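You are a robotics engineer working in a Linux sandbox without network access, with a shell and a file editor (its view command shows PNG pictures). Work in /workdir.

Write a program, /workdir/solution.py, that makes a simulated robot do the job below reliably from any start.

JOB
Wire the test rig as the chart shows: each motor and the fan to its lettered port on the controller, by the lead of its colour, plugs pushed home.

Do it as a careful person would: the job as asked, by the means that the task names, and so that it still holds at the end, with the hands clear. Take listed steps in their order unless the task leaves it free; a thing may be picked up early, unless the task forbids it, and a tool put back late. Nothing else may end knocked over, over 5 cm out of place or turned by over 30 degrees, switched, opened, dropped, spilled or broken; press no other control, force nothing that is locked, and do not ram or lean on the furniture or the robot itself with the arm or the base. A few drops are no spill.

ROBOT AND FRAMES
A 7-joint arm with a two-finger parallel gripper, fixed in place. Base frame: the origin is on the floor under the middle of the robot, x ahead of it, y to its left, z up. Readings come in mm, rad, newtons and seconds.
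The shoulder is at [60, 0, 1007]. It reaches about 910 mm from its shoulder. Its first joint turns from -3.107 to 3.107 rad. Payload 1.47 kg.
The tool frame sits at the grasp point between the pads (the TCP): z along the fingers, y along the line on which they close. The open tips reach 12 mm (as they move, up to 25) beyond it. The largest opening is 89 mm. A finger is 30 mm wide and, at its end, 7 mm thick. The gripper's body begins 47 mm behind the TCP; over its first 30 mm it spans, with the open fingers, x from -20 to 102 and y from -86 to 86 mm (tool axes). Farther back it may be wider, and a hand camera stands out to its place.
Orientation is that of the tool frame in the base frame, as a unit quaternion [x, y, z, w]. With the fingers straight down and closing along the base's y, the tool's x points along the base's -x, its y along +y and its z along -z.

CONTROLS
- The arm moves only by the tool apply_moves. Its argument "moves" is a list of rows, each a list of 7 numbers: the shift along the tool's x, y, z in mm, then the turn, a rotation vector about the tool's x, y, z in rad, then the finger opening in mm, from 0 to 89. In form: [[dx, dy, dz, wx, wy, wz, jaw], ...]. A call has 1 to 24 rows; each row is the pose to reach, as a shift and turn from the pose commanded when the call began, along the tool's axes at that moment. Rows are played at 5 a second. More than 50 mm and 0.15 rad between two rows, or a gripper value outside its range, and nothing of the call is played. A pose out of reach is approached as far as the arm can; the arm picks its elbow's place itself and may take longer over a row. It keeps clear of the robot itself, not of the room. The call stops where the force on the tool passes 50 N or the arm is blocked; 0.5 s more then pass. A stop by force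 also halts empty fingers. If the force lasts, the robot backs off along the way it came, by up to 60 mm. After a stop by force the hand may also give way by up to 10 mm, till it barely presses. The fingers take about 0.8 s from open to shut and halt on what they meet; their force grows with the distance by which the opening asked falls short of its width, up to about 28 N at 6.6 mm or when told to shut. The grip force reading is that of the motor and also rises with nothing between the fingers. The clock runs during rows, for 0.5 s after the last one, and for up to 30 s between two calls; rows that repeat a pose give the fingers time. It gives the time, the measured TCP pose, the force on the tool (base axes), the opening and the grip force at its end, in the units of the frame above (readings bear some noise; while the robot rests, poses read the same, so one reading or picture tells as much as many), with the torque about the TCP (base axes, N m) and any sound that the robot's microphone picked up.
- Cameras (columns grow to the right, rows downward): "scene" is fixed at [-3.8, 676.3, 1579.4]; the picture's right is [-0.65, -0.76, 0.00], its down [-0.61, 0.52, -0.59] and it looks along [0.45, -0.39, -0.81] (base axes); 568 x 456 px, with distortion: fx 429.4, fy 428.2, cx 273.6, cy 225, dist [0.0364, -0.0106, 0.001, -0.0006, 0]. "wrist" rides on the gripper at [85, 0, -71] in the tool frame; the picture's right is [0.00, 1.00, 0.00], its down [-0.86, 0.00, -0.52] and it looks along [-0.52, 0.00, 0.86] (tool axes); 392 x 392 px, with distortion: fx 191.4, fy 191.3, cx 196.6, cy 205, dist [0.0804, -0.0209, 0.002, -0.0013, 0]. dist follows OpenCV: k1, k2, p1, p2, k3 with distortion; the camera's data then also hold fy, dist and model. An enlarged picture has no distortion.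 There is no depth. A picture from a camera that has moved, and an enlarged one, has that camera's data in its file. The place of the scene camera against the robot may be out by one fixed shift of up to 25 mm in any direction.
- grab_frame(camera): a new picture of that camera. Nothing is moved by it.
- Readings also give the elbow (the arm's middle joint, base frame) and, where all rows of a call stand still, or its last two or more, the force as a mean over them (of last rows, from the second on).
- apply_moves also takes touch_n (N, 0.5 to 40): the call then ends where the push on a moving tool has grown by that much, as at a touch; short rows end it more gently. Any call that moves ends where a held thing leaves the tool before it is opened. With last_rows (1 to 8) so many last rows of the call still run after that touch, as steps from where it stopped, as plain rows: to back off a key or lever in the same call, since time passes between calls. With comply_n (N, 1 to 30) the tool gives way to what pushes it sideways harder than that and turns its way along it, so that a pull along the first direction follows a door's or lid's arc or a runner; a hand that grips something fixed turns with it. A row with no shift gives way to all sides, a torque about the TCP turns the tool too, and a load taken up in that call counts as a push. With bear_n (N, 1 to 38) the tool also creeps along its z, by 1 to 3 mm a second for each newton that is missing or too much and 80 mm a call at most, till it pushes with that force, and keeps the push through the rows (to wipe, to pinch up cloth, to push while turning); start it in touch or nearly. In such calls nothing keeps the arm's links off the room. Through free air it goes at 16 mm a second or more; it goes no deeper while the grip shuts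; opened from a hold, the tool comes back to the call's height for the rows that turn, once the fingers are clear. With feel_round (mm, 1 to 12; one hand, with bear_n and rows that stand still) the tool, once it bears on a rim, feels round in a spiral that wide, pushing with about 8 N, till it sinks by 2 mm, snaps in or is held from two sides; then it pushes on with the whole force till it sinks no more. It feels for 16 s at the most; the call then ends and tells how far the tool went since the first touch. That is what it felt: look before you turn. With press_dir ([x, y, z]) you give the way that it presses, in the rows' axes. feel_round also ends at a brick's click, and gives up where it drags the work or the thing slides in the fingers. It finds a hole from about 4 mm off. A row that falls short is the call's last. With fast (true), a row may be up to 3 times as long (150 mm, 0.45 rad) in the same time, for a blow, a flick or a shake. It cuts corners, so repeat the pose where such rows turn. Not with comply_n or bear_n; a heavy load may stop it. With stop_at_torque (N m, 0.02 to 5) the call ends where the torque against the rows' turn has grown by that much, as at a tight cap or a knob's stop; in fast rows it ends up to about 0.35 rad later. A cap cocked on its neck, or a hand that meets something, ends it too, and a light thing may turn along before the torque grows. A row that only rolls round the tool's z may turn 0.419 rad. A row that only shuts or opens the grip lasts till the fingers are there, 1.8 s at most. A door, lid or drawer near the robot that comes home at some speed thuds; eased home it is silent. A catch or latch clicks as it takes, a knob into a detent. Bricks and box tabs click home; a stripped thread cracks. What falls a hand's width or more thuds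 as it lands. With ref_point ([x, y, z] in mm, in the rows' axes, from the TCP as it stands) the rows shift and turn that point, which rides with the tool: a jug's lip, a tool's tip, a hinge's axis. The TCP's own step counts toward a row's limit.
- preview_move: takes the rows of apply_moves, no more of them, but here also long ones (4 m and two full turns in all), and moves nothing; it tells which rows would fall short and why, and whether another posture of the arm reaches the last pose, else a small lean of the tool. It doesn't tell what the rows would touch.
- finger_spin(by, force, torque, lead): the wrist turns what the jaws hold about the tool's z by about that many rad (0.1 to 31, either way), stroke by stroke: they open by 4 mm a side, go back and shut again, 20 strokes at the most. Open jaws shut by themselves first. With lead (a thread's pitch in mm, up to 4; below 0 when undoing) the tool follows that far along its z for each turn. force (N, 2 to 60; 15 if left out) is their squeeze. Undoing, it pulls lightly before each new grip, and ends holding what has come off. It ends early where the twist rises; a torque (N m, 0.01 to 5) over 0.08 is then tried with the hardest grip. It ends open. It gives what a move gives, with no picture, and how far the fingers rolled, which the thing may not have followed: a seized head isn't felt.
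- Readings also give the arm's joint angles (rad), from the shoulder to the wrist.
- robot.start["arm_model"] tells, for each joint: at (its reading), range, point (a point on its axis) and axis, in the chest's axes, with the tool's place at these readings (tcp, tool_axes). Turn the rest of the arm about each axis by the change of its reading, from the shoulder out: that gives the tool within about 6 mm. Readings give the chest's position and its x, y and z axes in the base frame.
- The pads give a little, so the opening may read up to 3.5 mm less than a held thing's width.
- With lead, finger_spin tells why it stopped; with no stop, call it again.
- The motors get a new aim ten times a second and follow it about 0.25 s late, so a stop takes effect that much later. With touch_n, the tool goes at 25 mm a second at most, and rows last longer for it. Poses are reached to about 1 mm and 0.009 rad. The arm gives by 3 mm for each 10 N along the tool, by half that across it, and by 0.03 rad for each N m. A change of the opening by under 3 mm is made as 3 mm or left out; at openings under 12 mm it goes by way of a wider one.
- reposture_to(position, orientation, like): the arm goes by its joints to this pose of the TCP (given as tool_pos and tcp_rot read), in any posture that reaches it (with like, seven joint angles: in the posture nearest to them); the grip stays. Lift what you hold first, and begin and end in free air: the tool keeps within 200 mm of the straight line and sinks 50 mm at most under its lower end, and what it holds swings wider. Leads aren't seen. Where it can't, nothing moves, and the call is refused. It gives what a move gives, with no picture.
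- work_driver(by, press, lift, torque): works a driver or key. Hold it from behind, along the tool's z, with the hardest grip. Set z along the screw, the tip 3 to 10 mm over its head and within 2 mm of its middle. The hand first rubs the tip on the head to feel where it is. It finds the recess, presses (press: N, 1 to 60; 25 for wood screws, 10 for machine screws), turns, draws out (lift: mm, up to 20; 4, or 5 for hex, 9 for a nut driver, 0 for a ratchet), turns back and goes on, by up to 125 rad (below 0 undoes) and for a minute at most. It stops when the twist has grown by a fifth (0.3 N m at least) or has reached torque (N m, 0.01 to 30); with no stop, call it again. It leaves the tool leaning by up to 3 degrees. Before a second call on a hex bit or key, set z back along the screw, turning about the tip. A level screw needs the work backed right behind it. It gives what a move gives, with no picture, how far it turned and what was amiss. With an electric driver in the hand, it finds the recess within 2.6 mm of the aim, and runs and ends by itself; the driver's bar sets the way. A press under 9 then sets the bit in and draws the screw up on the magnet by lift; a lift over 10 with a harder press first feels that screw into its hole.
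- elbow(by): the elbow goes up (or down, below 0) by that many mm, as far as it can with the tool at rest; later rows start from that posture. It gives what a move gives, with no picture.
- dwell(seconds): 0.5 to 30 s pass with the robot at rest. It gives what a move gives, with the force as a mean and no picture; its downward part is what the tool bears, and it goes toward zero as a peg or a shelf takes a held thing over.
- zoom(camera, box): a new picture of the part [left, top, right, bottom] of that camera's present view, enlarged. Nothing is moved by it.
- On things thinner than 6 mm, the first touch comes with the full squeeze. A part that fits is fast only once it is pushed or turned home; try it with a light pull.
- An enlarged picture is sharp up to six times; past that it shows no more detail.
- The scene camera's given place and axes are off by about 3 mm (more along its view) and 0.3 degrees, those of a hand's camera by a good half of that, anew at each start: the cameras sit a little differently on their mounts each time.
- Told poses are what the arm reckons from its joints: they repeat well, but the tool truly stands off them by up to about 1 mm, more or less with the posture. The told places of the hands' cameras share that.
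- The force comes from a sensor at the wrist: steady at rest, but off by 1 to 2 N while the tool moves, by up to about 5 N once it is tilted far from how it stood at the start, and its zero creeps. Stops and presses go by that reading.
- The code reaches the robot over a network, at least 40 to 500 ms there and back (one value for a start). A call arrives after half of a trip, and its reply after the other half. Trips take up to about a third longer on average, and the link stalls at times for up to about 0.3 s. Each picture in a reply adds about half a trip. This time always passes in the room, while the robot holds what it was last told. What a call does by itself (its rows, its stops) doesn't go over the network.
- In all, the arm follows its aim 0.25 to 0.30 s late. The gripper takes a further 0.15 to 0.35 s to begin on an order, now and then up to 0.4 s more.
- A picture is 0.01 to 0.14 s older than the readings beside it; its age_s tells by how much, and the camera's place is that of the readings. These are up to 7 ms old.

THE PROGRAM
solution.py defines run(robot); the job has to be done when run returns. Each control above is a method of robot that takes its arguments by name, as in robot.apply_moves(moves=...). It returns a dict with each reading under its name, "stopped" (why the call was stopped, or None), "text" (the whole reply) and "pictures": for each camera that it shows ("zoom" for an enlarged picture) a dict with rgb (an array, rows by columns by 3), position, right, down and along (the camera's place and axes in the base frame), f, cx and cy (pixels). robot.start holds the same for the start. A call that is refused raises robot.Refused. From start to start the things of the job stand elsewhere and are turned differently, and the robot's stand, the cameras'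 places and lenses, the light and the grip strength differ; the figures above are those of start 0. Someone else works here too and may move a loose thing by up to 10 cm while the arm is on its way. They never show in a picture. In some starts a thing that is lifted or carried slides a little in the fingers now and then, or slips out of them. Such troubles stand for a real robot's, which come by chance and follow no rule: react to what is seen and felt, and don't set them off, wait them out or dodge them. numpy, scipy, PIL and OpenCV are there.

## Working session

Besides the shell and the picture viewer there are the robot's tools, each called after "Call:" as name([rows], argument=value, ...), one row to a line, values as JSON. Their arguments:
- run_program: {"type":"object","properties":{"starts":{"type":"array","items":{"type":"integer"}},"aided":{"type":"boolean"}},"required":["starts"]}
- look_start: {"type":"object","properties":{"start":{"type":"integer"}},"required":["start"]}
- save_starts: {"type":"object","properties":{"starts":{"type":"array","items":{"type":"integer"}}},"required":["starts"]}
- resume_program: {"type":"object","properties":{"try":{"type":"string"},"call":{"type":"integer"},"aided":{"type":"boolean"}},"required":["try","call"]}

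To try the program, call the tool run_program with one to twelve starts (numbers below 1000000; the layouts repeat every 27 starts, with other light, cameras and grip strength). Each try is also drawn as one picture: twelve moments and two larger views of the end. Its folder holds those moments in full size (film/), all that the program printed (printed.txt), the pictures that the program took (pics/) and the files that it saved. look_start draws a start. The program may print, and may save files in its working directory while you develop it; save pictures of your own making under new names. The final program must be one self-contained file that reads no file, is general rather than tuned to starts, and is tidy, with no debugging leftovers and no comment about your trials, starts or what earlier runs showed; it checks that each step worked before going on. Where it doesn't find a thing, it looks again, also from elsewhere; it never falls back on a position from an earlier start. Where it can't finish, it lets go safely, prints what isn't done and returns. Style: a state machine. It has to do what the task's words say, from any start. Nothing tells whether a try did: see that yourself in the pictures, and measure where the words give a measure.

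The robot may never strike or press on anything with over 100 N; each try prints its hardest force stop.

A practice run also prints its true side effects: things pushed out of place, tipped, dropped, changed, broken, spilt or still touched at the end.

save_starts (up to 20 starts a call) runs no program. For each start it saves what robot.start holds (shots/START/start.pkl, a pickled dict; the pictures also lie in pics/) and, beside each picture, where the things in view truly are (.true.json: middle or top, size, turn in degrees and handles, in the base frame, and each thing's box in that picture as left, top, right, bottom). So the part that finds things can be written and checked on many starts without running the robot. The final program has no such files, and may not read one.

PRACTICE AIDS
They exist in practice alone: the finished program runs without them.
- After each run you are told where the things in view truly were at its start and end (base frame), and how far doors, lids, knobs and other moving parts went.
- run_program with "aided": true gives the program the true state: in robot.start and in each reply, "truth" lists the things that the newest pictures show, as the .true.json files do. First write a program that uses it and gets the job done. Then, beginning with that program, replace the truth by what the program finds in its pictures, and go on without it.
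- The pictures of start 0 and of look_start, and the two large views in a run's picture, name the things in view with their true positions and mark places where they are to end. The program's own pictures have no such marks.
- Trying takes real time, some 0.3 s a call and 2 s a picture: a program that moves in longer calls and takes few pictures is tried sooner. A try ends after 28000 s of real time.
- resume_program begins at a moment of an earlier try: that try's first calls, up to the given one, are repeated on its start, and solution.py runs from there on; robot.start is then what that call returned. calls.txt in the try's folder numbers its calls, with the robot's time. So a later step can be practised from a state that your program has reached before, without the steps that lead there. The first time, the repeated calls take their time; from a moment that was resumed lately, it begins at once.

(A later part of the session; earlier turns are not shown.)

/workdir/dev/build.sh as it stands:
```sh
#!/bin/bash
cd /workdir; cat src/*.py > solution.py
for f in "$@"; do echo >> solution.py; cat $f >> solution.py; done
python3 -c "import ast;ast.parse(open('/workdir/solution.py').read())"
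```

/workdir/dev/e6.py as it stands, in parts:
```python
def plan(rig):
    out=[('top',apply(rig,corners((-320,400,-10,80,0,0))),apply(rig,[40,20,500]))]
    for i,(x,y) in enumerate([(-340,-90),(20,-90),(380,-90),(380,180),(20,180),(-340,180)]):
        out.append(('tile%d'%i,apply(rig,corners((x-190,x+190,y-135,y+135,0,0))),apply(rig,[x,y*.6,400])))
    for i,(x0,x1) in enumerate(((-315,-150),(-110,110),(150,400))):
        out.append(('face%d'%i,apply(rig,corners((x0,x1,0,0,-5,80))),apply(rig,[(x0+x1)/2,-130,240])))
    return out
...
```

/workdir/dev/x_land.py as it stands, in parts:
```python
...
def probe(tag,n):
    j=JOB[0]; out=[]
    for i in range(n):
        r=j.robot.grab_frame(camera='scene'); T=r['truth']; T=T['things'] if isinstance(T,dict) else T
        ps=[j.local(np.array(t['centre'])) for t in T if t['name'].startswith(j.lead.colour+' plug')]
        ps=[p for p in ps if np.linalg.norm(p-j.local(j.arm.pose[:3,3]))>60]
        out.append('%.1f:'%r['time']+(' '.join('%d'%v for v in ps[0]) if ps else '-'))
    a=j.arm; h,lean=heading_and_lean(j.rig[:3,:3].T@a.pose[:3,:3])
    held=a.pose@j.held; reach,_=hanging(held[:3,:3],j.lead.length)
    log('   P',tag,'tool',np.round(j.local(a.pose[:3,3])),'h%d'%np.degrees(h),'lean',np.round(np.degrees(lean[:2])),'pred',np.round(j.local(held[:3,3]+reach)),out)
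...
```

```bash
cd /workdir; sed -n 1,300p src/60_job.py
```

```text
# ---------------------------------------------------------------- the job

TILES = [(x - 190, x + 190, y - 135, y + 135) for y in (-90, 180) for x in (380, 20, -340)]
FACES = ((-315, -150), (-110, 110), (150, 400))
MAX_ROUNDS, MAX_SETBACKS = 20, 60


@dataclass
class Lead:
    """A lead: its sockets from left to right, its loose plugs as last seen, and where picks have failed."""
    colour: str
    sockets: list
    plugs: list = field(default_factory=list)
    misses: list = field(default_factory=list)
    rounds: int = 0
    tips: int = 0

    @property
    def empty(self):
        return [socket for socket in self.sockets if not socket.filled]

    @property
    def length(self):
        return LEAD_LENGTH[self.colour]

    @property
    def parts(self):
        return plug_parts(self.colour, self.sockets[0].square)


class Job:
    """The state machine. Each state is a method that returns the next state."""

    def __init__(self, robot):
        self.robot, self.arm = robot, Arm(robot)
        self.rig = self.plan = None
        self.leads = []
        self.searches = self.setbacks = 0
        self.lead = None        # the lead in work
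        self.plug = None        # pose of the plug to pick
        self.held = None        # pose of the plug in the fingers, in tool axes
        self.socket = None      # where that plug is to go
        self.anchor = None      # where the lead's other end is, if that is known
        self.relay = False      # whether the other end has to be laid down anew

    def local(self, point):
        return apply(inverse(self.rig), point)

    def heading(self, angle):
        return bearing(self.rig[:3, 0]) + angle

    # ------------------------------------------------------------ states: getting to know the bench

    def find_rig(self):
        """Find the rig in the scene picture, or by looking round, and confirm it from above."""
        arm = self.arm
        self.searches += 1
        if self.searches > 8:
            return self.finish
        if self.searches == 1:
            view = View(self.robot.grab_frame(camera="scene")["pictures"]["scene"])
        else:
            azimuth = (0, 0.8, -0.8, 0.4, -0.4, 1.3, -1.3)[self.searches - 2]
            arm.swing(make_pose(tool_rotation(azimuth, 0.5), arm.shoulder + 400 * level(azimuth) + 200 * UP))
            view = arm.glance()
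        rough, _ = find_rig(view)
        arm.swing(arm.viewpoint(apply(rough, corners((-320, 400, -10, 80, 0, 0))), apply(rough, [40, 20, 500])))
        self.rig, score = find_rig(arm.glance())
        return self.calibrate if score > 0.75 else self.find_rig

    def calibrate(self):
        """Find where the wrist camera truly sits, from the fingers as seen against the bench."""
        arm = self.arm
        for x in (100, 200, 0):
            arm.travel(arm.stance(apply(self.rig, [x, FRONT_LANE, 150]), self.heading(0)), jaw=30.0)
            view = arm.look(apply(arm.pose, corners((0, 16, -27, 27, 5, 30))))
            outline = Outline(view, finger_parts(arm.width))
            fingers, match = outline.refine(outline.search(arm.pose, 5, [np.zeros(3)]), (3, 3, 3, 1e-4, 1e-4, 1e-4))
            if match > 0.45:
                arm.lens_error += apply(inverse(arm.pose), fingers[:3, 3])
                break
        return self.read_rig

    def read_rig(self):
        """Find the sockets, pair them by their letters, and fix the place of each from close by."""
        arm, views = self.arm, []
        for left, right in FACES:
            points = apply(self.rig, corners((left, right, 0, 0, -5, 80)))
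            arm.travel(arm.viewpoint(points, apply(self.rig, [(left + right) / 2, -130, 230 + 10 * self.searches])))
            views.append(arm.look(points))
        self.rig, sockets = read_rig(self.rig, views)
        sockets.sort(key=lambda socket: self.local(socket.place)[0])
        self.go_home()
        for socket in sockets:
            self.sight_socket(socket)
        self.rig = aligned(self.rig, sockets)
        self.leads = [Lead(colour, [socket for socket in sockets if socket.colour == colour]) for colour in CHROMA]
        self.plan = Plan(self.rig, sockets)
        return self.survey

    def survey(self):
        for tile in TILES[:3] + TILES[:2:-1]:
            self.refresh(tile)
        for lead in self.leads:
            lead.plugs = self.plan.plugs(lead.colour)[:len(lead.empty)]
        return self.choose

    # ------------------------------------------------------------ states: wiring

    def choose(self):
        """Settle which plug is next, where it goes, and whether its lead has to be laid out anew."""
        waiting = [lead for lead in self.leads if lead.empty and lead.rounds < MAX_ROUNDS]
        if not waiting:
            return self.check
        lead = self.lead = min(waiting, key=self.rank)
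        lead.rounds += 1
        self.locate()
        grasps = [self.grasp_on(plug) for plug in lead.plugs]
        options = []
        for index, (plug, grasp) in enumerate(zip(lead.plugs, grasps)):
            if grasp is None:
                continue
            if len(lead.empty) == 1:
                seated = next(socket for socket in lead.sockets if socket.filled)
                options.append((grasp.cost, plug, lead.empty[0], seated.place, False))
            elif len(lead.plugs) == 1:
                options.append((grasp.cost, plug, lead.sockets[0], None, True))
            else:
                anchor, other = lead.plugs[1 - index][:3, 3], grasps[1 - index]
                near, far = self.local([plug[:3, 3], anchor])
                socket = lead.sockets[int(near[0] > far[0])]
                slack = lead.length - np.sign(near[0] - far[0]) * (self.local(socket.place)[0] - far[0])
                relay = max(near[1], far[1]) > 0 or slack > 220 or (slack > 0 and (other is None or other.cost > 6))
                options.append((grasp.cost + (6 if relay else max(slack - 100, 0) / 30), plug, socket, anchor, relay))
        if not options:
            return self.unplug if len(lead.empty) == 1 else self.rake
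        _, self.plug, self.socket, self.anchor, self.relay = min(options, key=lambda option: option[0])
        return self.pick

    def pick(self):
        """Come down on the plug, looking again on the way, and take it."""
        arm, plug = self.arm, self.plug
        grasp = self.grasp_on(plug)
        self.lead.misses.append(plug[:3, 3])
        self.go_home()
        arm.travel(grasp.above(90), jaw=grasp.opening)
        self.plan.fresh[:] = False
        for doubt, height in ((8, 35), (3, 17)):
            plug = self.sight_plug(plug, doubt)
            grasp = plug_grasp(arm, self.plan, plug, self.plan.clutter(self.lead.colour))
            if grasp is None:
                raise Setback("there is no room for the fingers")
            if on_side(plug) and self.lead.tips > 1 and len(self.lead.empty) == 1:
                return self.unplug
            arm.move(grasp.above(max(height, 30)), grasp.above(height), jaw=grasp.opening)
        if arm.move(shifted(grasp.pose, -1.5 * UP), touch=5):
            if arm.pose[2, 3] > grasp.pose[2, 3] + 6:
                raise Setback("the fingers met something")
            arm.shift(0.8 * UP)
        self.close_on(self.sight_plug(plug, 3))
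        arm.move(grasp.above(20), grasp.above(60))
        self.sight_held()
        self.lead.misses.pop()
        return self.hoist if self.relay else self.insert

    def hoist(self):
        """Lift the whole lead clear of the bench and the rig by the held plug."""
        arm = self.arm
        heading = heading_and_lean(arm.pose[:3, :3])[0]
        far = self.local(arm.pose[:3, 3] if self.anchor is None else self.anchor)
        behind = self.anchor is None or max(far[1], self.local(arm.pose[:3, 3])[1]) > -15
        height = self.lead.length + (110 if behind else 60)
        near = np.array([self.local(arm.shoulder)[0], BACK_LANE if far[1] > 35 else FRONT_LANE, height])
        aims = np.linspace([far[0], near[1], height], near, 12)
        top = min((arm.stance(apply(self.rig, aim), heading) for aim in aims[1:]), key=lambda pose: arm.excess(pose, 15))
        start = arm.raised(arm.pose, SAFE_HEIGHT)
        stages = [arm.stance(point, heading) for point in np.linspace(start[:3, 3], top[:3, 3], 6)[1:]]
        arm.move(start, *stages[:3], step=35)
        arm.glide(*stages[3:])
        return self.lay

    def lay(self):
        """Land the hanging plug on a clear spot, flat and with the lead untwisted, and pay the lead out."""
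        arm, lead = self.arm, self.lead
        spots = [(*self.spots(socket.place, side)[0], socket, side) for socket, side in zip(lead.sockets, (1, -1))]
        _, spot, self.socket, side = min(spots, key=lambda option: option[0])
        self.anchor, self.relay = spot[:3, 3], False
        landings = []
        for heading in np.radians(np.arange(0, 360, 10)):
            pose = arm.pose
            for _ in range(3):
                reach, facing = hanging(pose[:3, :3] @ self.held[:3, :3], lead.length)
                pose = arm.stance(apply(spot, [14, 0, 6]) - reach - pose[:3, :3] @ self.held[:3, 3], heading)
            flat = facing @ spot[:3, 0]
            flat = abs(flat) if on_side(self.held) else -flat * np.sign(self.held[2, 2])
            landings.append((arm.excess(pose, 10) - flat, pose))
        landing = min(landings, key=lambda option: option[0])[1]
        arm.glide(arm.raised(landing, arm.pose[2, 3] - BENCH_Z), landing)
        arm.shift(-80 * (spot[:3, 0] + UP), step=14)
        end = apply(self.rig, [self.local(self.socket.place)[0] + 30 * side, FRONT_LANE, SAFE_HEIGHT])
        heading = heading_and_lean(landing[:3, :3])[0]
        arm.move(*(arm.stance(point, heading) for point in np.linspace(arm.pose[:3, 3], end, 4)[1:]), step=35)
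        lead.plugs, lead.tips = [spot], 0
        return self.insert

    def insert(self):
        """Line the plug up with its socket and push it home, aiming a little higher or lower after a miss."""
        go = self.arm.travel
        for aim in (0.5, 2.5, -1.5):
            if not self.insertable():
                break
            go(shifted(self.entry(40), 30 * UP))
            go = self.arm.move
            self.sight_held()
            if self.insertable() and self.push(aim):
                return self.release
        return self.put_down

    def release(self):
        """Let go of the plug in its socket, and see that it is home."""
        arm = self.arm
        arm.move(arm.measured)
        arm.move(jaw=26.0)
        self.held = None
        arm.shift(70 * UP)
        return self.confirm(self.socket)

    def put_down(self):
        """Set the held plug on a clear spot where it can be gripped well."""
        arm, lead = self.arm, self.lead
        spot, pose = self.resting_place()
        lead.tips += on_side(self.held)
        arm.travel(shifted(pose, 18 * UP))
        if arm.move(pose, touch=4):
            arm.shift(1.5 * UP)
        arm.move(jaw=28.0)
        self.held = None
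        lead.plugs.append(spot)
        arm.shift(-30 * pose[:3, 2], step=15)
        arm.move(arm.stance(arm.raised(arm.pose, SAFE_HEIGHT)[:3, 3], heading_and_lean(pose[:3, :3])[0]))
        return self.choose

    def unplug(self):
        """Draw a plug out again, to seat it anew or to fetch a far end that cannot be gripped."""
        arm, lead = self.arm, self.lead
        socket = self.socket = min((socket for socket in lead.sockets if socket.filled), key=lambda socket: socket.home)
        self.go_home()
        plug = self.sight_seated(socket)
        if plug is None:
            socket.filled = socket.home = False
            return self.choose
        grasp = Grasp(pinch_pose(plug[:3, 3], self.heading(np.pi / 2), 0.1, 0, 26, 7.5, plug[2, 3] - 7), 26.0, True, 0)
        arm.move(grasp.above(70), grasp.above(17), jaw=grasp.opening)
        if arm.move(grasp.pose, touch=5):
            raise Setback("the fingers met something")
        self.plan.fresh[:] = False
        self.close_on(plug)
        self.relay, socket.filled, socket.home = socket.home, False, False
        ends = [other.place for other in lead.sockets if other.filled] + [other[:3, 3] for other in lead.plugs]
        self.anchor = ends[0] if ends else None
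        arm.shift(-18 * self.rig[:3, 1], step=3)
        arm.shift(30 * UP - 22 * self.rig[:3, 1])
        self.sight_held()
        return self.hoist if self.relay else self.insert

    def rake(self):
        """Draw the cable toward the open bench with shut fingers, until a plug can be gripped."""
        arm, plan = self.arm, self.plan
        rows, columns = np.nonzero((cv2.blur(plan.layer(self.lead.colour), (5, 5)) > 0.55)[::4, ::4])
        points = np.column_stack([plan.xs[4 * columns], plan.ys[4 * rows], np.zeros(len(rows))])
        ends = np.array([self.local(plug[:3, 3]) for plug in self.lead.plugs] or [(0, 0, 0)])
        behind = np.linalg.norm(points[:, None] - ends, axis=-1).min(1)
        plan.fresh[:] = False
        for point in points[np.argsort(abs(behind - 55) + 1000 * (behind < 40))][:150]:
            stroke = np.clip((BACK_LANE - 15 if point[1] > 35 else FRONT_LANE) - point[1], -110, 110)
            way = self.rig[:3, 1] * np.sign(stroke)
            for pitch, turned in itertools.product(np.radians((0, 10, 20, 30, 40)), (0, np.pi / 2, -np.pi / 2)):
                pose = pinch_pose(apply(self.rig, point), self.heading(np.pi / 2 + turned), pitch, 0, 0, 0, BENCH_Z)
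                tips = apply(pose, corners((-16, 16, -7, 7, TIP, TIP)))
                offset = apply(self.rig, point) - tips.mean(0)
                pose = shifted(pose, offset * (1, 1, 0) - way * (8 + np.ptp(tips @ way) / 2))
                stages = [shifted(pose, 60 * UP), pose, shifted(pose, way * (abs(stroke) + 8))]
                if abs(stroke) > 25 and all(arm.reaches(stage) and clearance(plan, stage, hand_points(0.0)) > 3
                                            for stage in stages):
                    self.go_home()
                    arm.travel(stages[0], jaw=0.0)
                    arm.move(shifted(pose, 15 * UP))
                    arm.move(shifted(pose, -3 * UP), touch=4)
                    arm.shift(2 * UP)
                    arm.shift(stages[2][:3, 3] - pose[:3, 3], touch=12)
                    arm.shift(30 * UP - 5 * way)
                    self.lead.misses.clear()
                    return self.choose
        self.lead.misses.clear()
        raise Setback("the lead cannot be reached")

    def check(self):
        """Look at every plug once more."""
```

```bash
cd /workdir; sed -n 301,560p src/60_job.py; cat dev/rt.py dev/trace.py dev/brief.sh dev/ed.py
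```

```text
        self.go_home()
        for socket in self.plan.sockets:
            self.lead = next(lead for lead in self.leads if lead.colour == socket.colour)
            if socket.filled and self.lead.rounds < MAX_ROUNDS:
                state = self.confirm(socket)
                if not socket.home:
                    return state
        return self.finish

    def recover(self):
        """Bring the hand to safety after a setback; a plug that is still held is put down."""
        arm = self.arm
        if self.held is not None and arm.width > 8:
            if abs(self.local(arm.pose[:3, 3])[1] + 25) < 25 and 45 < arm.pose[2, 3] - BENCH_Z < 80:
                arm.shift(-25 * self.rig[:3, 1], step=4)
            return self.put_down
        return self.let_go

    def let_go(self):
        """Lower what the fingers may still hold, open them, and go up."""
        arm = self.arm
        with contextlib.suppress(Setback):
            if self.held is not None and arm.width > 8:
                arm.shift(UP * (BENCH_Z + 28 - arm.pose[2, 3]), touch=4)
        self.held = None
        with contextlib.suppress(Setback):
            arm.move(jaw=max(26.0, arm.jaw))
            arm.shift(-15 * arm.pose[:3, 2])
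        arm.rise(SAFE_HEIGHT)
        if self.setbacks > MAX_SETBACKS:
            return self.finish
        if self.plan is None:
            return self.find_rig
        self.plan.fresh[:] = False
        return self.choose

    def finish(self):
        """Take the hand away and tell what is not done."""
        self.arm.rise(SWING_HEIGHT)
        undone = [f"the {lead.colour} lead" for lead in self.leads if not all(socket.home for socket in lead.sockets)]
        if undone or not self.leads:
            print("Not done:", ", ".join(undone) or "the rig was not found")

    # ------------------------------------------------------------ planning

    def rank(self, lead):
        """Stubborn leads last, a begun one first, then those in front, then those whose loop covers least."""
        left, right = (self.local(socket.place)[0] for socket in lead.sockets)
        others = [self.local(plug[:3, 3]) for other in self.leads if other is not lead and other.empty
                  for plug in other.plugs]
        covered = sum(left - 35 < x < right + 35 and y < 0 for x, y, _ in others)
        depth = max((self.local(plug[:3, 3])[1] for plug in lead.plugs), default=0)
        return lead.rounds // 8, len(lead.empty), depth > 0, covered * (depth <= 0), lead.length

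    def grasp_on(self, plug):
        """The best grasp on a plug of the lead in work; it counts as worse for each miss there."""
        grasp = plug_grasp(self.arm, self.plan, plug, self.plan.clutter(self.lead.colour))
        misses = sum(np.linalg.norm(miss - plug[:3, 3]) < 12 for miss in self.lead.misses)
        if grasp is None or misses > 2:
            return None
        grasp.cost += 4 * misses
        return grasp

    def spots(self, anchor, side, loose=False):
        """Places in front of the rig for a plug whose lead comes from the anchor, as (cost, pose), the best first.

        A lead that is loose at the anchor is drawn straight, so that it cannot slide off the bench."""
        places = np.array(list(itertools.product(range(-440, 431, 10), range(-130, -69, 10), [6])))
        slack = self.lead.length - side * (places[:, 0] - self.local(anchor)[0])
        costs = np.maximum(slack / 20, -slack / 100) if loose else np.maximum((slack - 110) / 60, (110 - slack) / 8)
        room = self.plan.sample(self.plan.room(self.lead.colour), places)
        costs += abs(places[:, 1] - FRONT_LANE) / 25 + np.maximum(55 - room, 0) / 6
        heading = self.heading(0 if side > 0 else np.pi)
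        spots = [(costs[index], make_pose(turn(UP * heading), apply(self.rig, places[index])))
                 for index in np.argsort(costs)]
        return [(cost, spot) for cost, spot in spots
                if self.arm.reaches(make_pose(tool_rotation(heading, 0.12), spot[:3, 3] + 22 * UP), 15)]

    def resting_place(self):
        """Where to put the held plug, and the tool pose for it.

        A plug that is held by its faces is tipped over, each time the other way."""
        arm, lead, hand = self.arm, self.lead, hand_points(28.0)
        side = -1 if self.socket is lead.sockets[0] else 1
        spots = self.spots(arm.pose[:3, 3] if self.anchor is None else self.anchor, side, len(lead.empty) == 2)
        tip = 0.82 * side * (-1) ** lead.tips
        for roll, (_, spot) in itertools.product((tip, -tip, 0) if on_side(self.held) else (0,), spots):
            poses = (spot @ make_pose(turn([angle, 0, 0])) @ inverse(self.held) for angle in np.arange(4) * np.pi / 2)
            upright = inverse(spot) @ min(poses, key=lambda candidate: candidate[2, 2])
            pose = spot @ make_pose(turn([roll, 0, 0]), 3 * on_side(self.held) * UP) @ upright
            pose = shifted(pose, UP * max(0, BENCH_Z + 1 - apply(pose, hand)[:, 2].min()))
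            if arm.reaches(pose, 10) and clearance(self.plan, pose, hand) > 8:
                return spot, pose
        raise Setback("there is no place to put the plug")

    def entry(self, gap):
        """Tool pose that holds the plug in line with its socket, gap mm short of home."""
        plug = make_pose(turn(UP * self.heading(np.pi / 2)), self.socket.place - (12 + gap) * self.rig[:3, 1])
        poses = [plug @ make_pose(turn([angle, 0, 0])) @ inverse(self.held) for angle in (0, np.pi)]
        return min(poses, key=lambda pose: pose[2, 2])

    def insertable(self):
        """Whether the plug sits well enough in the fingers, and the hand has room to push it home."""
        pose = self.entry(0)
        hand = self.local(apply(pose, hand_points(26.0))) - self.local(self.socket.place) * (0, 1, 0)
        return (self.held[2, 3] < 29 and pose[2, 2] < -0.9 and self.arm.reaches(pose, 8)
                and box_distance(hand, self.plan.fixtures()).min() > 1)

    # ------------------------------------------------------------ looking

    def go_home(self):
        """Bring the empty hand over the front of the bench, with the elbow up."""
        place = apply(self.rig, [self.local(self.arm.shoulder)[0], FRONT_LANE + 30, SWING_HEIGHT])
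        self.arm.swing(self.arm.stance(place, self.heading(np.pi / 2)))

    def refresh(self, tile):
        """Paint a tile of the plan anew, unless nothing was touched since it was last seen."""
        if self.plan.fresh[self.plan.cells(tile)].mean() < 0.9:
            points = apply(self.rig, corners((*tile, 0, 0)))
            self.arm.swing(self.arm.viewpoint(points, apply(self.rig, [np.mean(tile[:2]), 0.6 * np.mean(tile[2:]), 400])))
            self.plan.paint(self.arm.look(points), tile)

    def locate(self):
        """Find the loose plugs of the lead in work, looking first where they were last."""
        lead = self.lead
        if len(lead.empty) == 2:
            for tile in TILES[:3]:
                self.refresh(tile)
        places = [self.local(plug[:3, 3]) for plug in lead.plugs] or [np.zeros(3)]
        for tile in sorted(TILES, key=lambda tile: box_distance(places, [(*tile, -999, 999)]).min()):
            if len(self.plan.plugs(lead.colour)) < len(lead.empty):
                self.refresh(tile)
        lead.plugs = self.plan.plugs(lead.colour)[:len(lead.empty)]

    def sight_plug(self, plug, doubt):
        """Look closely at a loose plug that lies within doubt mm of this pose."""
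        view = self.arm.look(apply(plug, corners((-18 - doubt, 22 + doubt, -9 - doubt, 9 + doubt, 0, 0))))
        mask = view.outline_boxes(self.rig, np.add(self.plan.fixtures(), (-1, 1, -1, 1, 0, 1)))
        body = view.outline(apply(plug, self.lead.parts[0].vertices))
        if np.sum(body & mask) > 0.5 * np.sum(body):
            return plug
        outline = Outline(view, self.lead.parts, mask=mask)
        guesses = [plug, shifted(plug, (-3 if on_side(plug) else 3) * UP) @ make_pose(turn([np.pi / 2, 0, 0]))]
        fits = []
        for guess in guesses:
            fits.append(outline.fit_plug(guess, doubt, ((2, 15), (1, 21), (0, 12)), (2, 2, 2, 0.1, 0.1, 0.1)))
            if fits[-1][1] > 0.88:
                break
        pose, match = max(fits, key=lambda fit: fit[1])
        if match < 0.65:
            raise Setback("the plug is not where it was")
        return pose

    def sight_held(self):
        """Look at the plug between the fingers and note how it sits there."""
        arm = self.arm
        view = arm.look(apply(arm.pose @ self.held, corners((-17, 24, -10, 10, 0, 0))))
        across = 2 if on_side(self.held) else 1
        front, flank = apply(inverse(self.held), [16, 0, TIP])[0] + 1, (4.5 if across == 2 else 7.5)
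        pads = [np.r_[-40, front, np.roll([*span, -20, 20], 2 * across - 2)] for span in ((-20, -flank), (flank, 20))]
        pose, match = Outline(view, self.lead.parts, pads).fit_plug(
            arm.pose @ self.held, 8, ((across, 51), (0, 12), (3 - across, 3)), (1, 1, 1, 0.1, 0.1, 0.05))
        if match < 0.65:
            raise Setback("the plug does not show between the fingers")
        self.held = inverse(arm.pose) @ pose

    def face(self, socket, side):
        """Look down at a socket from the front, side mm to its right; more steeply if it is near the robot."""
        arm = self.arm
        for pitch, back, height in ((22, 80, 150), (17, 70, 160), (14, 70, 180), (12, 70, 210)):
            rotation = tool_rotation(self.heading(np.pi / 2), np.radians(pitch))
            eye = socket.place + self.rig[:3, :3] @ [side, -back, height]
            pose = make_pose(rotation, eye - rotation @ arm.mount[:3, 3])
            if arm.reaches(pose, 20):
                break
        near = abs(self.local(arm.pose[:3, 3]) - self.local(pose[:3, 3]))[1:].max() < 15
        (arm.move if near else arm.travel)(pose)
        return arm.look(socket.place + corners((-20, 20, -34, 12, 0, 0)) @ self.rig[:3, :3].T)

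    def sight_socket(self, socket):
        """Fix the socket's place by two looks."""
        lines = [(UP[None] / 1.5, [(BENCH_Z + SOCKET_HEIGHT) / 1.5])]
        for side in (-30, 30):
            view = self.face(socket, side)
            spot, score = match_socket(view, self.rig, socket, (6, 9))
            if score < 0.55:
                raise Setback("the socket does not show")
            across = linalg.null_space(unit(spot - view.origin)[None]).T / 0.2
            lines.append((across, across @ spot))
        socket.place = np.linalg.lstsq(*map(np.concatenate, zip(*lines)), rcond=None)[0]

    def sight_seated(self, socket):
        """Pose of the plug in a socket, or None."""
        home = make_pose(turn(UP * self.heading(np.pi / 2)), socket.place - 12 * self.rig[:3, 1])
        for side in (0, 30, -30):
            outline = Outline(self.face(socket, side), self.lead.parts[:1], [(-22, -12, -4, 4, -4, 4)])
            pose, match = outline.fit_plug(home, 6, ((2, 0),), (0.7, 0.7, 0.7, 0.02, 0.02, 0.02))
            if match > 0.6:
                return pose
        return None

    def confirm(self, socket):
        """Note whether the socket holds its plug and whether that is home; gives the state that follows."""
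        socket.filled = True
        plug = self.sight_seated(socket)
        socket.filled = plug is not None
        socket.home = socket.filled and (socket.place - plug[:3, 3]) @ self.rig[:3, 1] < 14.2
        if socket.filled and not socket.home:
            self.lead.rounds += 1
            return self.unplug
        return self.choose

    # ------------------------------------------------------------ feeling

    def close_on(self, plug):
        """Shut the fingers on the plug, and on nothing else."""
        arm = self.arm
        arm.move(jaw=0.0)
        held = inverse(arm.pose) @ plug
        width = abs(held[1, 1:3]) @ (18, 12)
        if not -4 < arm.width - width < 2.5:
            raise Setback("the fingers did not close on the plug alone")
        held[1, 3] = 0
        self.held = held

    def push(self, aim):
        """Feel the plug into its socket and push until it snaps; backs off and tells so if it does not go in."""
        arm, into = self.arm, self.rig[:3, 1]
        arm.move(shifted(self.entry(13), aim * UP), step=15)
        idle = arm.force
        arm.feel_in(into)
        for _ in range(8):
            short = (self.entry(0) - arm.measured)[:3, 3] @ into
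            if "snap" in arm.reply["text"]:
                return True
            if short > 6 or (idle - arm.force) @ into > 30:
                break
            arm.shift(2.5 * into)
        if short < 1:
            return True
        arm.move(shifted(arm.measured, (short - 15) * into), step=4)
        return False


def run(robot):
    job = Job(robot)
    state = job.find_rig
    while state:
        try:
            state = state()
        except (Setback, robot.Refused):
            job.setbacks += 1
            state = job.let_go if state in (job.recover, job.put_down) else job.recover
import pickle
_log=open('log.txt','w',buffering=1)
def log(*a): print(*a,file=_log)
np.set_printoptions(suppress=True,precision=2,linewidth=200)
def dump(view):
    d=dict(view.__dict__); d['rgb']=d['rgb'].astype(np.uint8); return d
def save(name,obj): pickle.dump(obj,open(name+'.pkl','wb'))
def J(a,tag=''): log(tag,'t',a.reply['time'],'q',a.reply['joint angles'],'strain',np.round(a.strain(a.pose),2),'err',np.round(a.measured[:3,3]-a.pose[:3,3],1),'F',a.force,'w',a.width)
import traceback as _tb
_views=[]
_cur=['']
_jl=open('joints.txt','w',buffering=1)
JOB=[None]
def _fmt(p,job=None):
    q=inverse(JOB[0].rig)@p
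    return '(%.1f %.1f %.1f h%.0f u%.0f r%.0f)'%(*q[:3,3],np.degrees(bearing(q[:3,0])),np.degrees(np.arcsin(np.clip(q[2,0],-1,1))),np.degrees(np.arctan2(q[2,1],q[2,2])))
def _pack(view):
    d=dump(view); d['rgb']=cv2.imencode('.png',d['rgb'])[1]; d['hidden']=None; return d
def _wrap(cls,name):
    def deco(f):
        old=getattr(cls,name)
        def new(self,*a,**k): return f(old,self,*a,**k)
        new.__name__=name; setattr(cls,name,new)
    return deco
@_wrap(Outline,'fit_plug')
def _(old,self,guess,*a):
    pose,m=old(self,guess,*a); n=len(_views); _views.append(0); j=JOB[0]
    save('fit%03d'%n,dict(mask=np.packbits(self.mask),view=_pack(self.view),guess=guess,parts=[(p.vertices,p.radius,p.colour) for p in self.parts],args=a,screens=self.screens,pose=pose,seen=m,tool=j.arm.pose))
    r=inverse(j.arm.pose)@pose
    kind='seat' if len(self.parts)==1 else 'held' if self.screens else 'look'
    log('   fit%03d'%n,kind,'%.2f'%m,_fmt(pose),'moved',np.round((inverse(guess)@pose)[:3,3],1),'intool',np.round(r[:3,3],1),'pitch %.1f roll %.1f'%(np.degrees(np.arctan2(r[2,0],r[0,0])),np.degrees(np.arcsin(r[2,1]))))
    return pose,m
@_wrap(Outline,'refine')
def _(old,self,guess,*a):
    pose,m=old(self,guess,*a)
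    if self.parts[0].colour=='black': log('   lens',(inverse(JOB[0].arm.pose)@pose)[:3,3],'%.2f'%m)
    return pose,m
_match=match_socket
def match_socket(view,rig,socket,search):
    spot,score=_match(view,rig,socket,search)
    if search[0]<10 and score<.8: log('   socket',apply(inverse(rig),spot),'%.2f'%score)
    return spot,score
@_wrap(Arm,'note')
def _(old,self,reply):
    if reply.get('stopped') and 'as was asked' not in reply['stopped'] and 'it sank' not in reply['stopped'] or 'heard' in reply['text'] and 'snap' not in reply['text'] or 'out of reach' in reply['text']:
        log('   !!',reply['time'],reply.get('stopped'),[l[:150] for l in reply['text'].split('\n') if 'heard' in l or 'out of reach' in l])
    old(self,reply)
    j=JOB[0]
    print(reply['time'],_cur[0],*reply['joint angles'],'|',*np.round(self.measured[:3,3]),'|',*np.round(self.strain(self.measured),2),'|',*reply['elbow'],'|',*reply['tcp_rot'],file=_jl)
    if j and _push: _push.append((round(float(-self.force@j.rig[:3,1])),round(float((j.entry(0)-self.measured)[:3,3]@j.rig[:3,1]),1)))
    elif np.linalg.norm(self.force)>12: log('   FORCE',reply['time'],self.force)
    return reply
_push=[]
@_wrap(Job,'push')
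def _(old,self,offset):
    _push.append(0)
    t0=self.arm.reply['time']
    try: r=old(self,offset)
    finally: p=_push[2:]+['t%.0f'%(self.arm.reply['time']-t0)]; _push.clear()
    e=self.rig[:3,:3].T@(self.arm.measured-self.entry(0))[:3,3]
    log('   PUSH','HIT' if r else 'MISS','snap' in self.arm.reply['text'],self.lead.colour,'socket',np.round(self.local(self.socket.place),1),'aim',offset,'err',np.round(e,1),'F',np.round(self.arm.force@self.rig[:3,:3]),p)
    return r
@_wrap(Job,'close_on')
def _(old,self,p):
    try: old(self,p)
    finally: log('   width',self.arm.width,'tool',_fmt(self.arm.pose))
@_wrap(Job,'__init__')
def _(old,self,robot): old(self,robot); JOB[0]=self
_plans=[]
def _state(old,self):
    _cur[0]=old.__name__
    log('%.0f'%self.arm.reply['time'],old.__name__.upper(),self.lead.colour if self.lead else '')
    try: r=old(self)
    except Exception as e:
        log('   SETBACK',repr(e)[:200],'' if isinstance(e,Setback) else _tb.format_exc()); raise
    if old.__name__ in('choose','survey') and self.plan is not None:
        cv2.imwrite('plan%02d.jpg'%len(_plans),np.clip(np.exp(self.plan.colour[::-1,:,2:]+np.stack([self.plan.colour[::-1,:,1]-.35,0*self.plan.colour[::-1,:,0],self.plan.colour[::-1,:,0]+.17],-1)-(self.plan.colour[::-1,:,:2].sum(-1,keepdims=True))/3)*150,0,255).astype(np.uint8)); _plans.append(0)
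    if old.__name__=='choose' and self.lead:
        g=self.grasp_on(self.plug) if r==self.pick else None
        log('   plan%02d'%(len(_plans)-1),self.lead.colour,[_fmt(p) for p in self.lead.plugs],*(['take',_fmt(self.plug),'cost %.1f'%g.cost,'firm' if g.firm else 'weak','to %d'%self.local(self.socket.place)[0],'RELAY'*bool(self.relay)] if g else []))
    if old.__name__=='lay': log('   spot',_fmt(self.lead.plugs[0]))
    return r
for _n in 'find_rig calibrate read_rig survey choose pick hoist lay insert release put_down unplug rake check recover let_go finish'.split(): _wrap(Job,_n)(_state)

@_wrap(Arm,'travel')
def _(old,self,*a,**k):
    import sys
    if sys._getframe(2).f_code.co_name=='swing': log('   !! reposture refused')
    return old(self,*a,**k)
MAX_SETBACKS=14
#!/bin/bash
# compact log: states on one line per round
for r in "$@"; do echo "== $r"; python3 - "$r" <<'P'
import sys,re
out='';
for l in open(f'/workdir/runs/{sys.argv[1]}/log.txt'):
    l=l.rstrip(); w=l.split()
    if not w: continue
    if re.match(r'\d+ [A-Z_]+',l):
        if w[1]=='CHOOSE': out+='\n'+w[0]
        elif w[1] not in('PICK','RELEASE','INSERT','LAY'): out+=' '+w[1]
    elif w[0].startswith('plan'):
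        m=re.search(r'take \((\S+) (\S+) \S+ (h\S+).*cost (.*)',l)
        out+=' %s %s n%d '%(w[0][4:],w[1],l.split(']')[0].count('('))+('(%d %d %s) %s'%(float(m[1]),float(m[2]),m[3],m[4].strip()) if m else '')
    elif w[0]=='PUSH': out+=' '+w[1]+('' if w[1]=='HIT' and w[2]=='True' else ' '+l[l.index('aim'):])
    elif w[0]=='width' and not 17<float(w[1])<18.7: out+=' w'+w[1]
    elif w[0]=='spot': out+=' spot(%s %s)'%(w[1][1:-2],w[2][:-2])
    elif w[0] in('SETBACK','!!','FORCE','unwind'): out+=' <'+' '.join(w[1:]).replace('Setback(','').replace('None ','').replace('out of reach, approached as far as the arm can','OOR')[:80]+'>'
    elif w[0].startswith('fit') and w[1] in('held','seat') and float(w[2])<.8: out+=' [%s %s %s]'%tuple(w[:3])
print(out.strip())
P
done
C,R,P,M,A,G,J=['/workdir/src/'+f for f in('10_core.py','20_rig.py','30_plug.py','35_map.py','40_arm.py','50_grasp.py','60_job.py')]
T='/workdir/dev/trace.py'
def sub(f,a,b,cnt=1):
    s=open(f).read(); assert s.count(a)>=1,(f,a); open(f,'w').write(s.replace(a,b) if cnt==0 else s.replace(a,b,cnt))
def between(f,a,b,new):
    s=open(f).read(); i=s.index(a); j=s.index(b,i) if b else len(s); open(f,'w').write(s[:i]+new+s[j:])
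```

```bash
cd /workdir; python3 - <<'E'
s=open('dev/x_land.py').read()
s=s.replace("out.append('%.1f:'%r['time']+(","out.append((")
open('dev/x_land.py','w').write(s)
E
dev/build.sh dev/rt.py dev/trace.py dev/x_land.py; ls runs | tail; cat runs/*/printed.txt | tail -0; python3 -c "
import json;print(json.load(open('shots/0/pics/000_scene.true.json')) if 0 else open('/dev/null').read())"; ls shots/0 shots/0/pics
```

```text
015_start25
015_start7
016_start2
016_start7
017_start0
017_start10
017_start16
017_start25
018_start0
018_start10

shots/0:
pics
start.pkl

shots/0/pics:
000_scene.json
000_scene.png
000_scene.true.json
000_wrist.json
000_wrist.png
000_wrist.true.json
```

Call:
run_program(starts=[0,10], aided=true)

```text
start 0: the program ran to its end; ended at 219 s after 167 calls; force stops 0; side effects: none; picture: runs/019_start0/film.png
truly, at the start (base frame, mm): red lead middle [351.0, 368.0, 742.0]; red plug middle [162.0, 541.0, 746.0], turned 47.0 degrees; red plug middle [540.0, 194.0, 746.0], turned -133.0 degrees; green lead middle [346.0, 426.0, 743.0]; green plug middle [230.0, 563.0, 746.0], turned 40.0 degrees; green plug middle [461.0, 290.0, 746.0], turned -140.0 degrees; blue lead middle [517.0, 125.0, 743.0]; blue plug middle [388.0, 249.0, 746.0], turned 46.0 degrees; blue plug middle [646.0, 1.0, 746.0], turned -134.0 degrees; yellow lead middle [597.0, 372.0, 743.0]; yellow plug middle [406.0, 542.0, 746.0], turned 48.0 degrees; yellow plug middle [790.0, 202.0, 746.0], turned -130.0 degrees; white lead middle [547.0, 472.0, 742.0]; white plug middle [356.0, 680.0, 746.0], turned 42.0 degrees; white plug middle [737.0, 264.0, 746.0], turned -136.0 degrees
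truly, at the end (base frame, mm): red lead middle [351.0, 368.0, 742.0]; red plug middle [162.0, 541.0, 746.0], turned 47.0 degrees; red plug middle [540.0, 194.0, 746.0], turned -133.0 degrees; green lead middle [346.0, 426.0, 743.0]; green plug middle [230.0, 563.0, 746.0], turned 40.0 degrees; green plug middle [461.0, 290.0, 746.0], turned -140.0 degrees; blue lead middle [517.0, 125.0, 743.0]; blue plug middle [388.0, 249.0, 746.0], turned 46.0 degrees; blue plug middle [646.0, 1.0, 746.0], turned -134.0 degrees; yellow lead middle [482.0, 181.0, 752.0]; yellow plug middle [684.0, 104.0, 781.0], turned -45.0 degrees; yellow plug middle [296.0, 352.0, 746.0], turned 51.0 degrees; white lead middle [550.0, 109.0, 747.0]; white plug middle [490.0, 299.0, 780.0], turned -45.0 degrees; white plug middle [702.0, -107.0, 746.0], turned -171.0 degrees

start 10: the program ran to its end; ended at 298 s after 166 calls; force stops 0; side effects: none; picture: runs/019_start10/film.png
truly, at the start (base frame, mm): red lead middle [564.0, -81.0, 742.0]; red plug middle [567.0, 174.0, 746.0], turned 2.0 degrees; red plug middle [567.0, -337.0, 746.0], turned 180.0 degrees; green lead middle [550.0, 139.0, 744.0]; green plug middle [494.0, 309.0, 746.0], turned 15.0 degrees; green plug middle [606.0, -30.0, 746.0], turned -164.0 degrees; blue lead middle [524.0, -341.0, 743.0]; blue plug middle [508.0, -163.0, 746.0], turned 5.0 degrees; blue plug middle [541.0, -519.0, 746.0], turned -175.0 degrees; yellow lead middle [738.0, -38.0, 743.0]; yellow plug middle [756.0, 218.0, 746.0], turned -4.0 degrees; yellow plug middle [720.0, -294.0, 746.0], turned 176.0 degrees; white lead middle [777.0, -164.0, 742.0]; white plug middle [777.0, 118.0, 746.0], turned 0.0 degrees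; white plug middle [776.0, -446.0, 746.0], turned 180.0 degrees
truly, at the end (base frame, mm): red lead middle [564.0, -82.0, 742.0]; red plug middle [567.0, -337.0, 746.0], turned -180.0 degrees; green lead middle [550.0, 139.0, 744.0]; green plug middle [606.0, -30.0, 746.0], turned -164.0 degrees; blue lead middle [524.0, -341.0, 743.0]; blue plug middle [508.0, -163.0, 746.0], turned 5.0 degrees; blue plug middle [541.0, -519.0, 746.0], turned -175.0 degrees; yellow lead middle [471.0, -208.0, 748.0]; yellow plug middle [608.0, -45.0, 781.0], turned -90.0 degrees; yellow plug middle [447.0, -453.0, 746.0], turned -172.0 degrees; white lead middle [567.0, -245.0, 749.0]; white plug middle [608.0, -450.0, 781.0], turned -90.0 degrees; white plug middle [512.0, -6.0, 746.0], turned 39.0 degrees
```

```bash
cd /workdir; for s in 0 10; do grep -E "^   P |spot|HOIST|LAY" runs/019_start$s/log.txt; done
```

```text
   plan01 white ['(-364.0 164.0 6.0 h180 u0 r0)', '(198.0 140.0 6.0 h0 u0 r0)'] take (-364.0 164.0 6.0 h180 u0 r0) cost 2.0 firm to 0 RELAY
88 HOIST white
   P hoist 17rows 4.6s tool [-37. 144. 456.] h177 lean [ 2. 27.] pred [  17.  151. -107.] ['184 138 7']
   P hoist 24rows 5.6s tool [172. 135. 673.] h177 lean [26. 64.] pred [241. 133. 135.] ['242 154 150', '182 158 151', '170 150 152', '210 137 149']
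98 LAY white
   P lay 24rows 6.8s tool [ 360. -122.  551.] h-164 lean [22. 20.] pred [ 444. -100.   12.] ['435 -99 22', '392 -82 22', '351 -71 26', '357 -91 23']
   P lay 9rows 3.2s tool [ 280. -122.  471.] h-164 lean [22. 20.] pred [ 364. -100.  -68.] ['438 -150 9']
   P lay 15rows 3.9s tool [  30. -100.  130.] h-164 lean [0. 0.] pred [  81.  -86. -436.] ['436 -149 6']
   spot (430.0 -100.0 6.0 h0 u0 r0)
   P seated tool [ -2. -12.  64.] h89 lean [6. 4.] pred [  -1.  -60. -504.] ['436 -149 6']
   plan02 yellow ['(-230.0 102.0 6.0 h180 u0 r0)', '(280.0 132.0 6.0 h0 u0 r0)'] take (-230.0 102.0 6.0 h180 u0 r0) cost 1.5 firm to -39 RELAY
161 HOIST yellow
   P hoist 14rows 4.2s tool [ 59. 123. 426.] h-176 lean [ 5. 20.] pred [114. 133. -85.] ['266 129 10']
   P hoist 24rows 5.6s tool [246. 135. 623.] h-176 lean [30. 59.] pred [325. 134. 143.] ['324 145 155', '323 146 155', '322 146 155', '321 146 155']
170 LAY yellow
   P lay 24rows 6.8s tool [127.  45. 623.] h119 lean [19. 44.] pred [152.  38.  98.] ['196 63 118', '191 61 118', '188 58 117', '185 56 117']
   P lay 24rows 6.3s tool [  7. -44. 623.] h55 lean [ 9. 29.] pred [ -5. -56.  92.] ['22 -30 114', '17 -33 114', '13 -34 114', '9 -36 113']
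   P lay 24rows 6.3s tool [ -86. -115.  528.] h5 lean [0. 0.] pred [-134. -120.   12.] ['-171 -120 34', '-168 -118 33', '-165 -117 33', '-162 -115 33']
   P lay 9rows 3.2s tool [  -6. -115.  448.] h5 lean [0. 0.] pred [ -54. -120.  -68.] ['-171 -108 15']
   P lay 12rows 4.1s tool [ 245. -100.  130.] h5 lean [0. 0.] pred [ 197. -105. -386.] ['-178 -108 9']
   spot (-120.0 -120.0 6.0 h180 u0 r0)
   P seated tool [275. -20.  62.] h89 lean [-2. -3.] pred [ 276.  -71. -453.] ['-174 -112 6']
   plan01 white ['(-202.0 158.0 6.0 h180 u0 r0)', '(362.0 158.0 6.0 h0 u0 r0)'] take (-202.0 158.0 6.0 h180 u0 r0) cost 1.5 firm to 0 RELAY
119 HOIST white
   P hoist 14rows 5.7s tool [ -6. 142. 456.] h179 lean [ 4. 33.] pred [  45.  152. -107.] ['284 151 9']
   P hoist 24rows 6.6s tool [118. 135. 673.] h179 lean [20. 69.] pred [182. 143. 131.] ['135 148 146', '205 154 147', '167 152 145', '177 151 145']
132 LAY white
   P lay 24rows 9.5s tool [ 73.  59. 673.] h127 lean [15. 58.] pred [97. 64. 98.] ['79 62 115', '128 68 115', '80 62 115', '131 70 116']
   P lay 24rows 8.8s tool [ 28. -16. 673.] h76 lean [11. 48.] pred [ 28. -14.  88.] ['10 -16 107', '8 -20 107', '26 -13 106', '-2 -22 107']
   P lay 24rows 8.7s tool [-17. -92. 673.] h24 lean [ 6. 37.] pred [-46. -89.  98.] ['-59 -79 117', '-62 -81 117', '-62 -80 117', '-62 -80 117']
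   P lay 24rows 8.7s tool [ -47. -143.  579.] h-9 lean [1. 9.] pred [ -94. -130.   12.] ['-94 -120 29', '-94 -120 29', '-94 -120 29', '-94 -120 29']
   P lay 9rows 5.8s tool [  33. -143.  499.] h-9 lean [1. 9.] pred [ -14. -130.  -68.] ['-88 -96 13']
   P lay 15rows 5.6s tool [ 335. -100.  130.] h-9 lean [0. 0.] pred [ 288.  -91. -438.] ['-76 -106 6']
   spot (-80.0 -130.0 6.0 h180 u0 r0)
   P seated tool [365. -18.  63.] h90 lean [-0. -4.] pred [ 364.  -70. -503.] ['-']
   plan02 yellow ['(-300.0 136.0 6.0 h180 u0 r0)', '(208.0 102.0 6.0 h0 u0 r0)'] take (-300.0 136.0 6.0 h180 u0 r0) cost 1.0 firm to -39 RELAY
243 HOIST yellow
   P hoist 14rows 4.9s tool [ -5. 135. 426.] h175 lean [ 3. 27.] pred [ 49. 137. -84.] ['198 101 10']
   P hoist 24rows 6.8s tool [181. 135. 623.] h175 lean [24. 62.] pred [246. 130. 132.] ['254 134 149', '251 137 148', '248 139 148', '248 139 148']
254 LAY yellow
   P lay 24rows 9.5s tool [ 303. -142.  511.] h-169 lean [12. 13.] pred [ 374. -130.   12.] ['381 -190 30', '375 -177 28', '371 -168 27', '368 -161 27']
   P lay 9rows 5.9s tool [ 223. -142.  431.] h-169 lean [12. 13.] pred [ 294. -130.  -68.] ['380 -162 14']
   P lay 12rows 4.3s tool [ -10. -100.  130.] h-169 lean [0. 0.] pred [  43.  -91. -382.] ['380 -166 6']
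   spot (360.0 -130.0 6.0 h-0 u0 r0)
   P seated tool [-40. -22.  65.] h89 lean [-0.  4.] pred [ -41.  -70. -452.] ['367 -172 6']
```

```bash
cd /workdir; dev/brief.sh 017_start0 017_start10 017_start25 | cut -c1-330; grep -h " held " runs/017_start{0,10,25}/log.txt | awk '{print $(NF-2)}' | tr '\n' ' '
```

```text
== 017_start0
FIND_RIG CALIBRATE READ_RIG SURVEY
68 01 green n2 (-372 -8 h174) 4.1 firm to -190 RELAY HOIST spot(-320 -130) HIT
131 02 green n1 (-358 -140 h174) 0.2 firm to -190 HIT
166 03 blue n2 (-38 -120 h-174) 0.2 firm to 80 HIT
211 04 blue n1 (312 -110 h30) 0.5 firm to 190 HIT
247 05 red n2 (-404 -72 h-174) 0.0 firm to -275 RELAY HOIST spot(-360 -100) HIT
320 06 red n1 (-396 -90 h162) 0.0 firm to -275 HIT
367 07 yellow n2 (-232 102 h180) 1.5 firm to -40 RELAY HOIST spot(360 -100) HIT
432 08 yellow n1 (366 -168 h0) 0.0 firm to 275 HIT
470 09 white n2 (198 140 h0) 1.0 firm to 365 RELAY HOIST spot(430 -100) HIT
553 10 white n1 (456 30 h-24) 10.2 weak to 365 w19.4 HIT
609 11 white n1  CHECK [fit068 seat 0.77] FINISH
== 017_start10
FIND_RIG CALIBRATE READ_RIG SURVEY
96 01 green n2 (-394 -126 h-162) 0.8 firm to -190 RELAY HOIST spot(-320 -100) HIT
179 02 green n1 (-358 -100 h168) 3.0 firm to -190 HIT
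228 03 blue n2 (80 -112 h-174) 0.7 firm to 80 HIT
283 04 blue n1 (360 -100 h12) 1.4 firm to 189 HIT
340 05 red n2 (-258 -52 h180) 2.9 firm to -275 HIT
393 06 red n1 (162 -54 h6) 0.3 firm to 39 HIT
452 07 yellow n2 (-302 136 h180) 1.0 firm to -39 RELAY HOIST spot(360 -100) HIT
544 08 yellow n1 (370 -186 h0) 0.7 firm to 275 HIT
599 09 white n2 (-200 158 h180) 1.5 firm to 0 RELAY w18.8 [fit056 held 0.77] HOIST spot(430 -100) HIT
686 10 white n0  UNPLUG <725.7 ['heard: pop']> HOIST spot(430 -100) HIT
775 11 white n1 (442 -124 h0) 0.0 firm to 365 HIT
825 12 white n1  CHECK FINISH
== 017_start25
FIND_RIG CALIBRATE READ_RIG SURVEY
64 01 green n2 (-114 -170 h-30) 0.3 firm to -79 HIT
99 02 green n1 (-354 -68 h156) 3.3 firm to -189 HIT
135 03 blue n2 (130 -152 h-162) 0.1 firm to 79 HIT
185 04 blue n1 (366 -82 h18) 0.0 firm to 189 HIT
218 05 red n2 (-226 -144 h-174) 0.0 firm to -274 HIT
262 06 red n1 (164 -116 h6) 0.3 firm to 39 HIT
302 07 yellow n2 (214 118 h-6) 0.5 firm to 274 RELAY HOIST spot(360 -100) HIT
386 08 yellow n1 (388 -100 h0) 1.7 firm to 274 HIT
426 09 white n2 (278 164 h-6) 10.7 weak to 364 RELAY w18.9 HOIST spot(430 -100) HIT aim 0.5 err [2.8 9.7 4.2] F [  1. -30.  12.] [(1, -0.4), (7, -0.6), (11, -0.8), (19, -0.9), (22, -1.2), (9, -9.6), (15, -9.6), (23, -9.6), (30, -9.7), 't15'] UNPLUG [fit059 held 0.79] HIT
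548 10 white n1 (456 36 h-18) 3.5 firm to 364 w18.9 HIT
590 11 white n1  CHECK [fit074 seat 0.73] FINISH
1.7 1.8 1.8 1.9 1.6 1.7 0.8 0.8 1.7 1.8 2.1 2.2 2.3 2.4 1.9 2.1 11.3 11.6 11.7 11.9 1.9 1.7 -3.4 -6.3 1.6 1.7 0.7 0.6 1.4 1.7 0.8 0.8 12.1 9.2 1.6 1.9 1.5 1.7 6.0 6.3 1.9 1.8 0.4 0.6 1.2 1.4 1.7 1.7 1.2 1.4 1.5 1.6 0.5 0.6 6.5 3.4 1.8 1.8 6.4 6.2 1.1 1.3 3.8 3.7 
```

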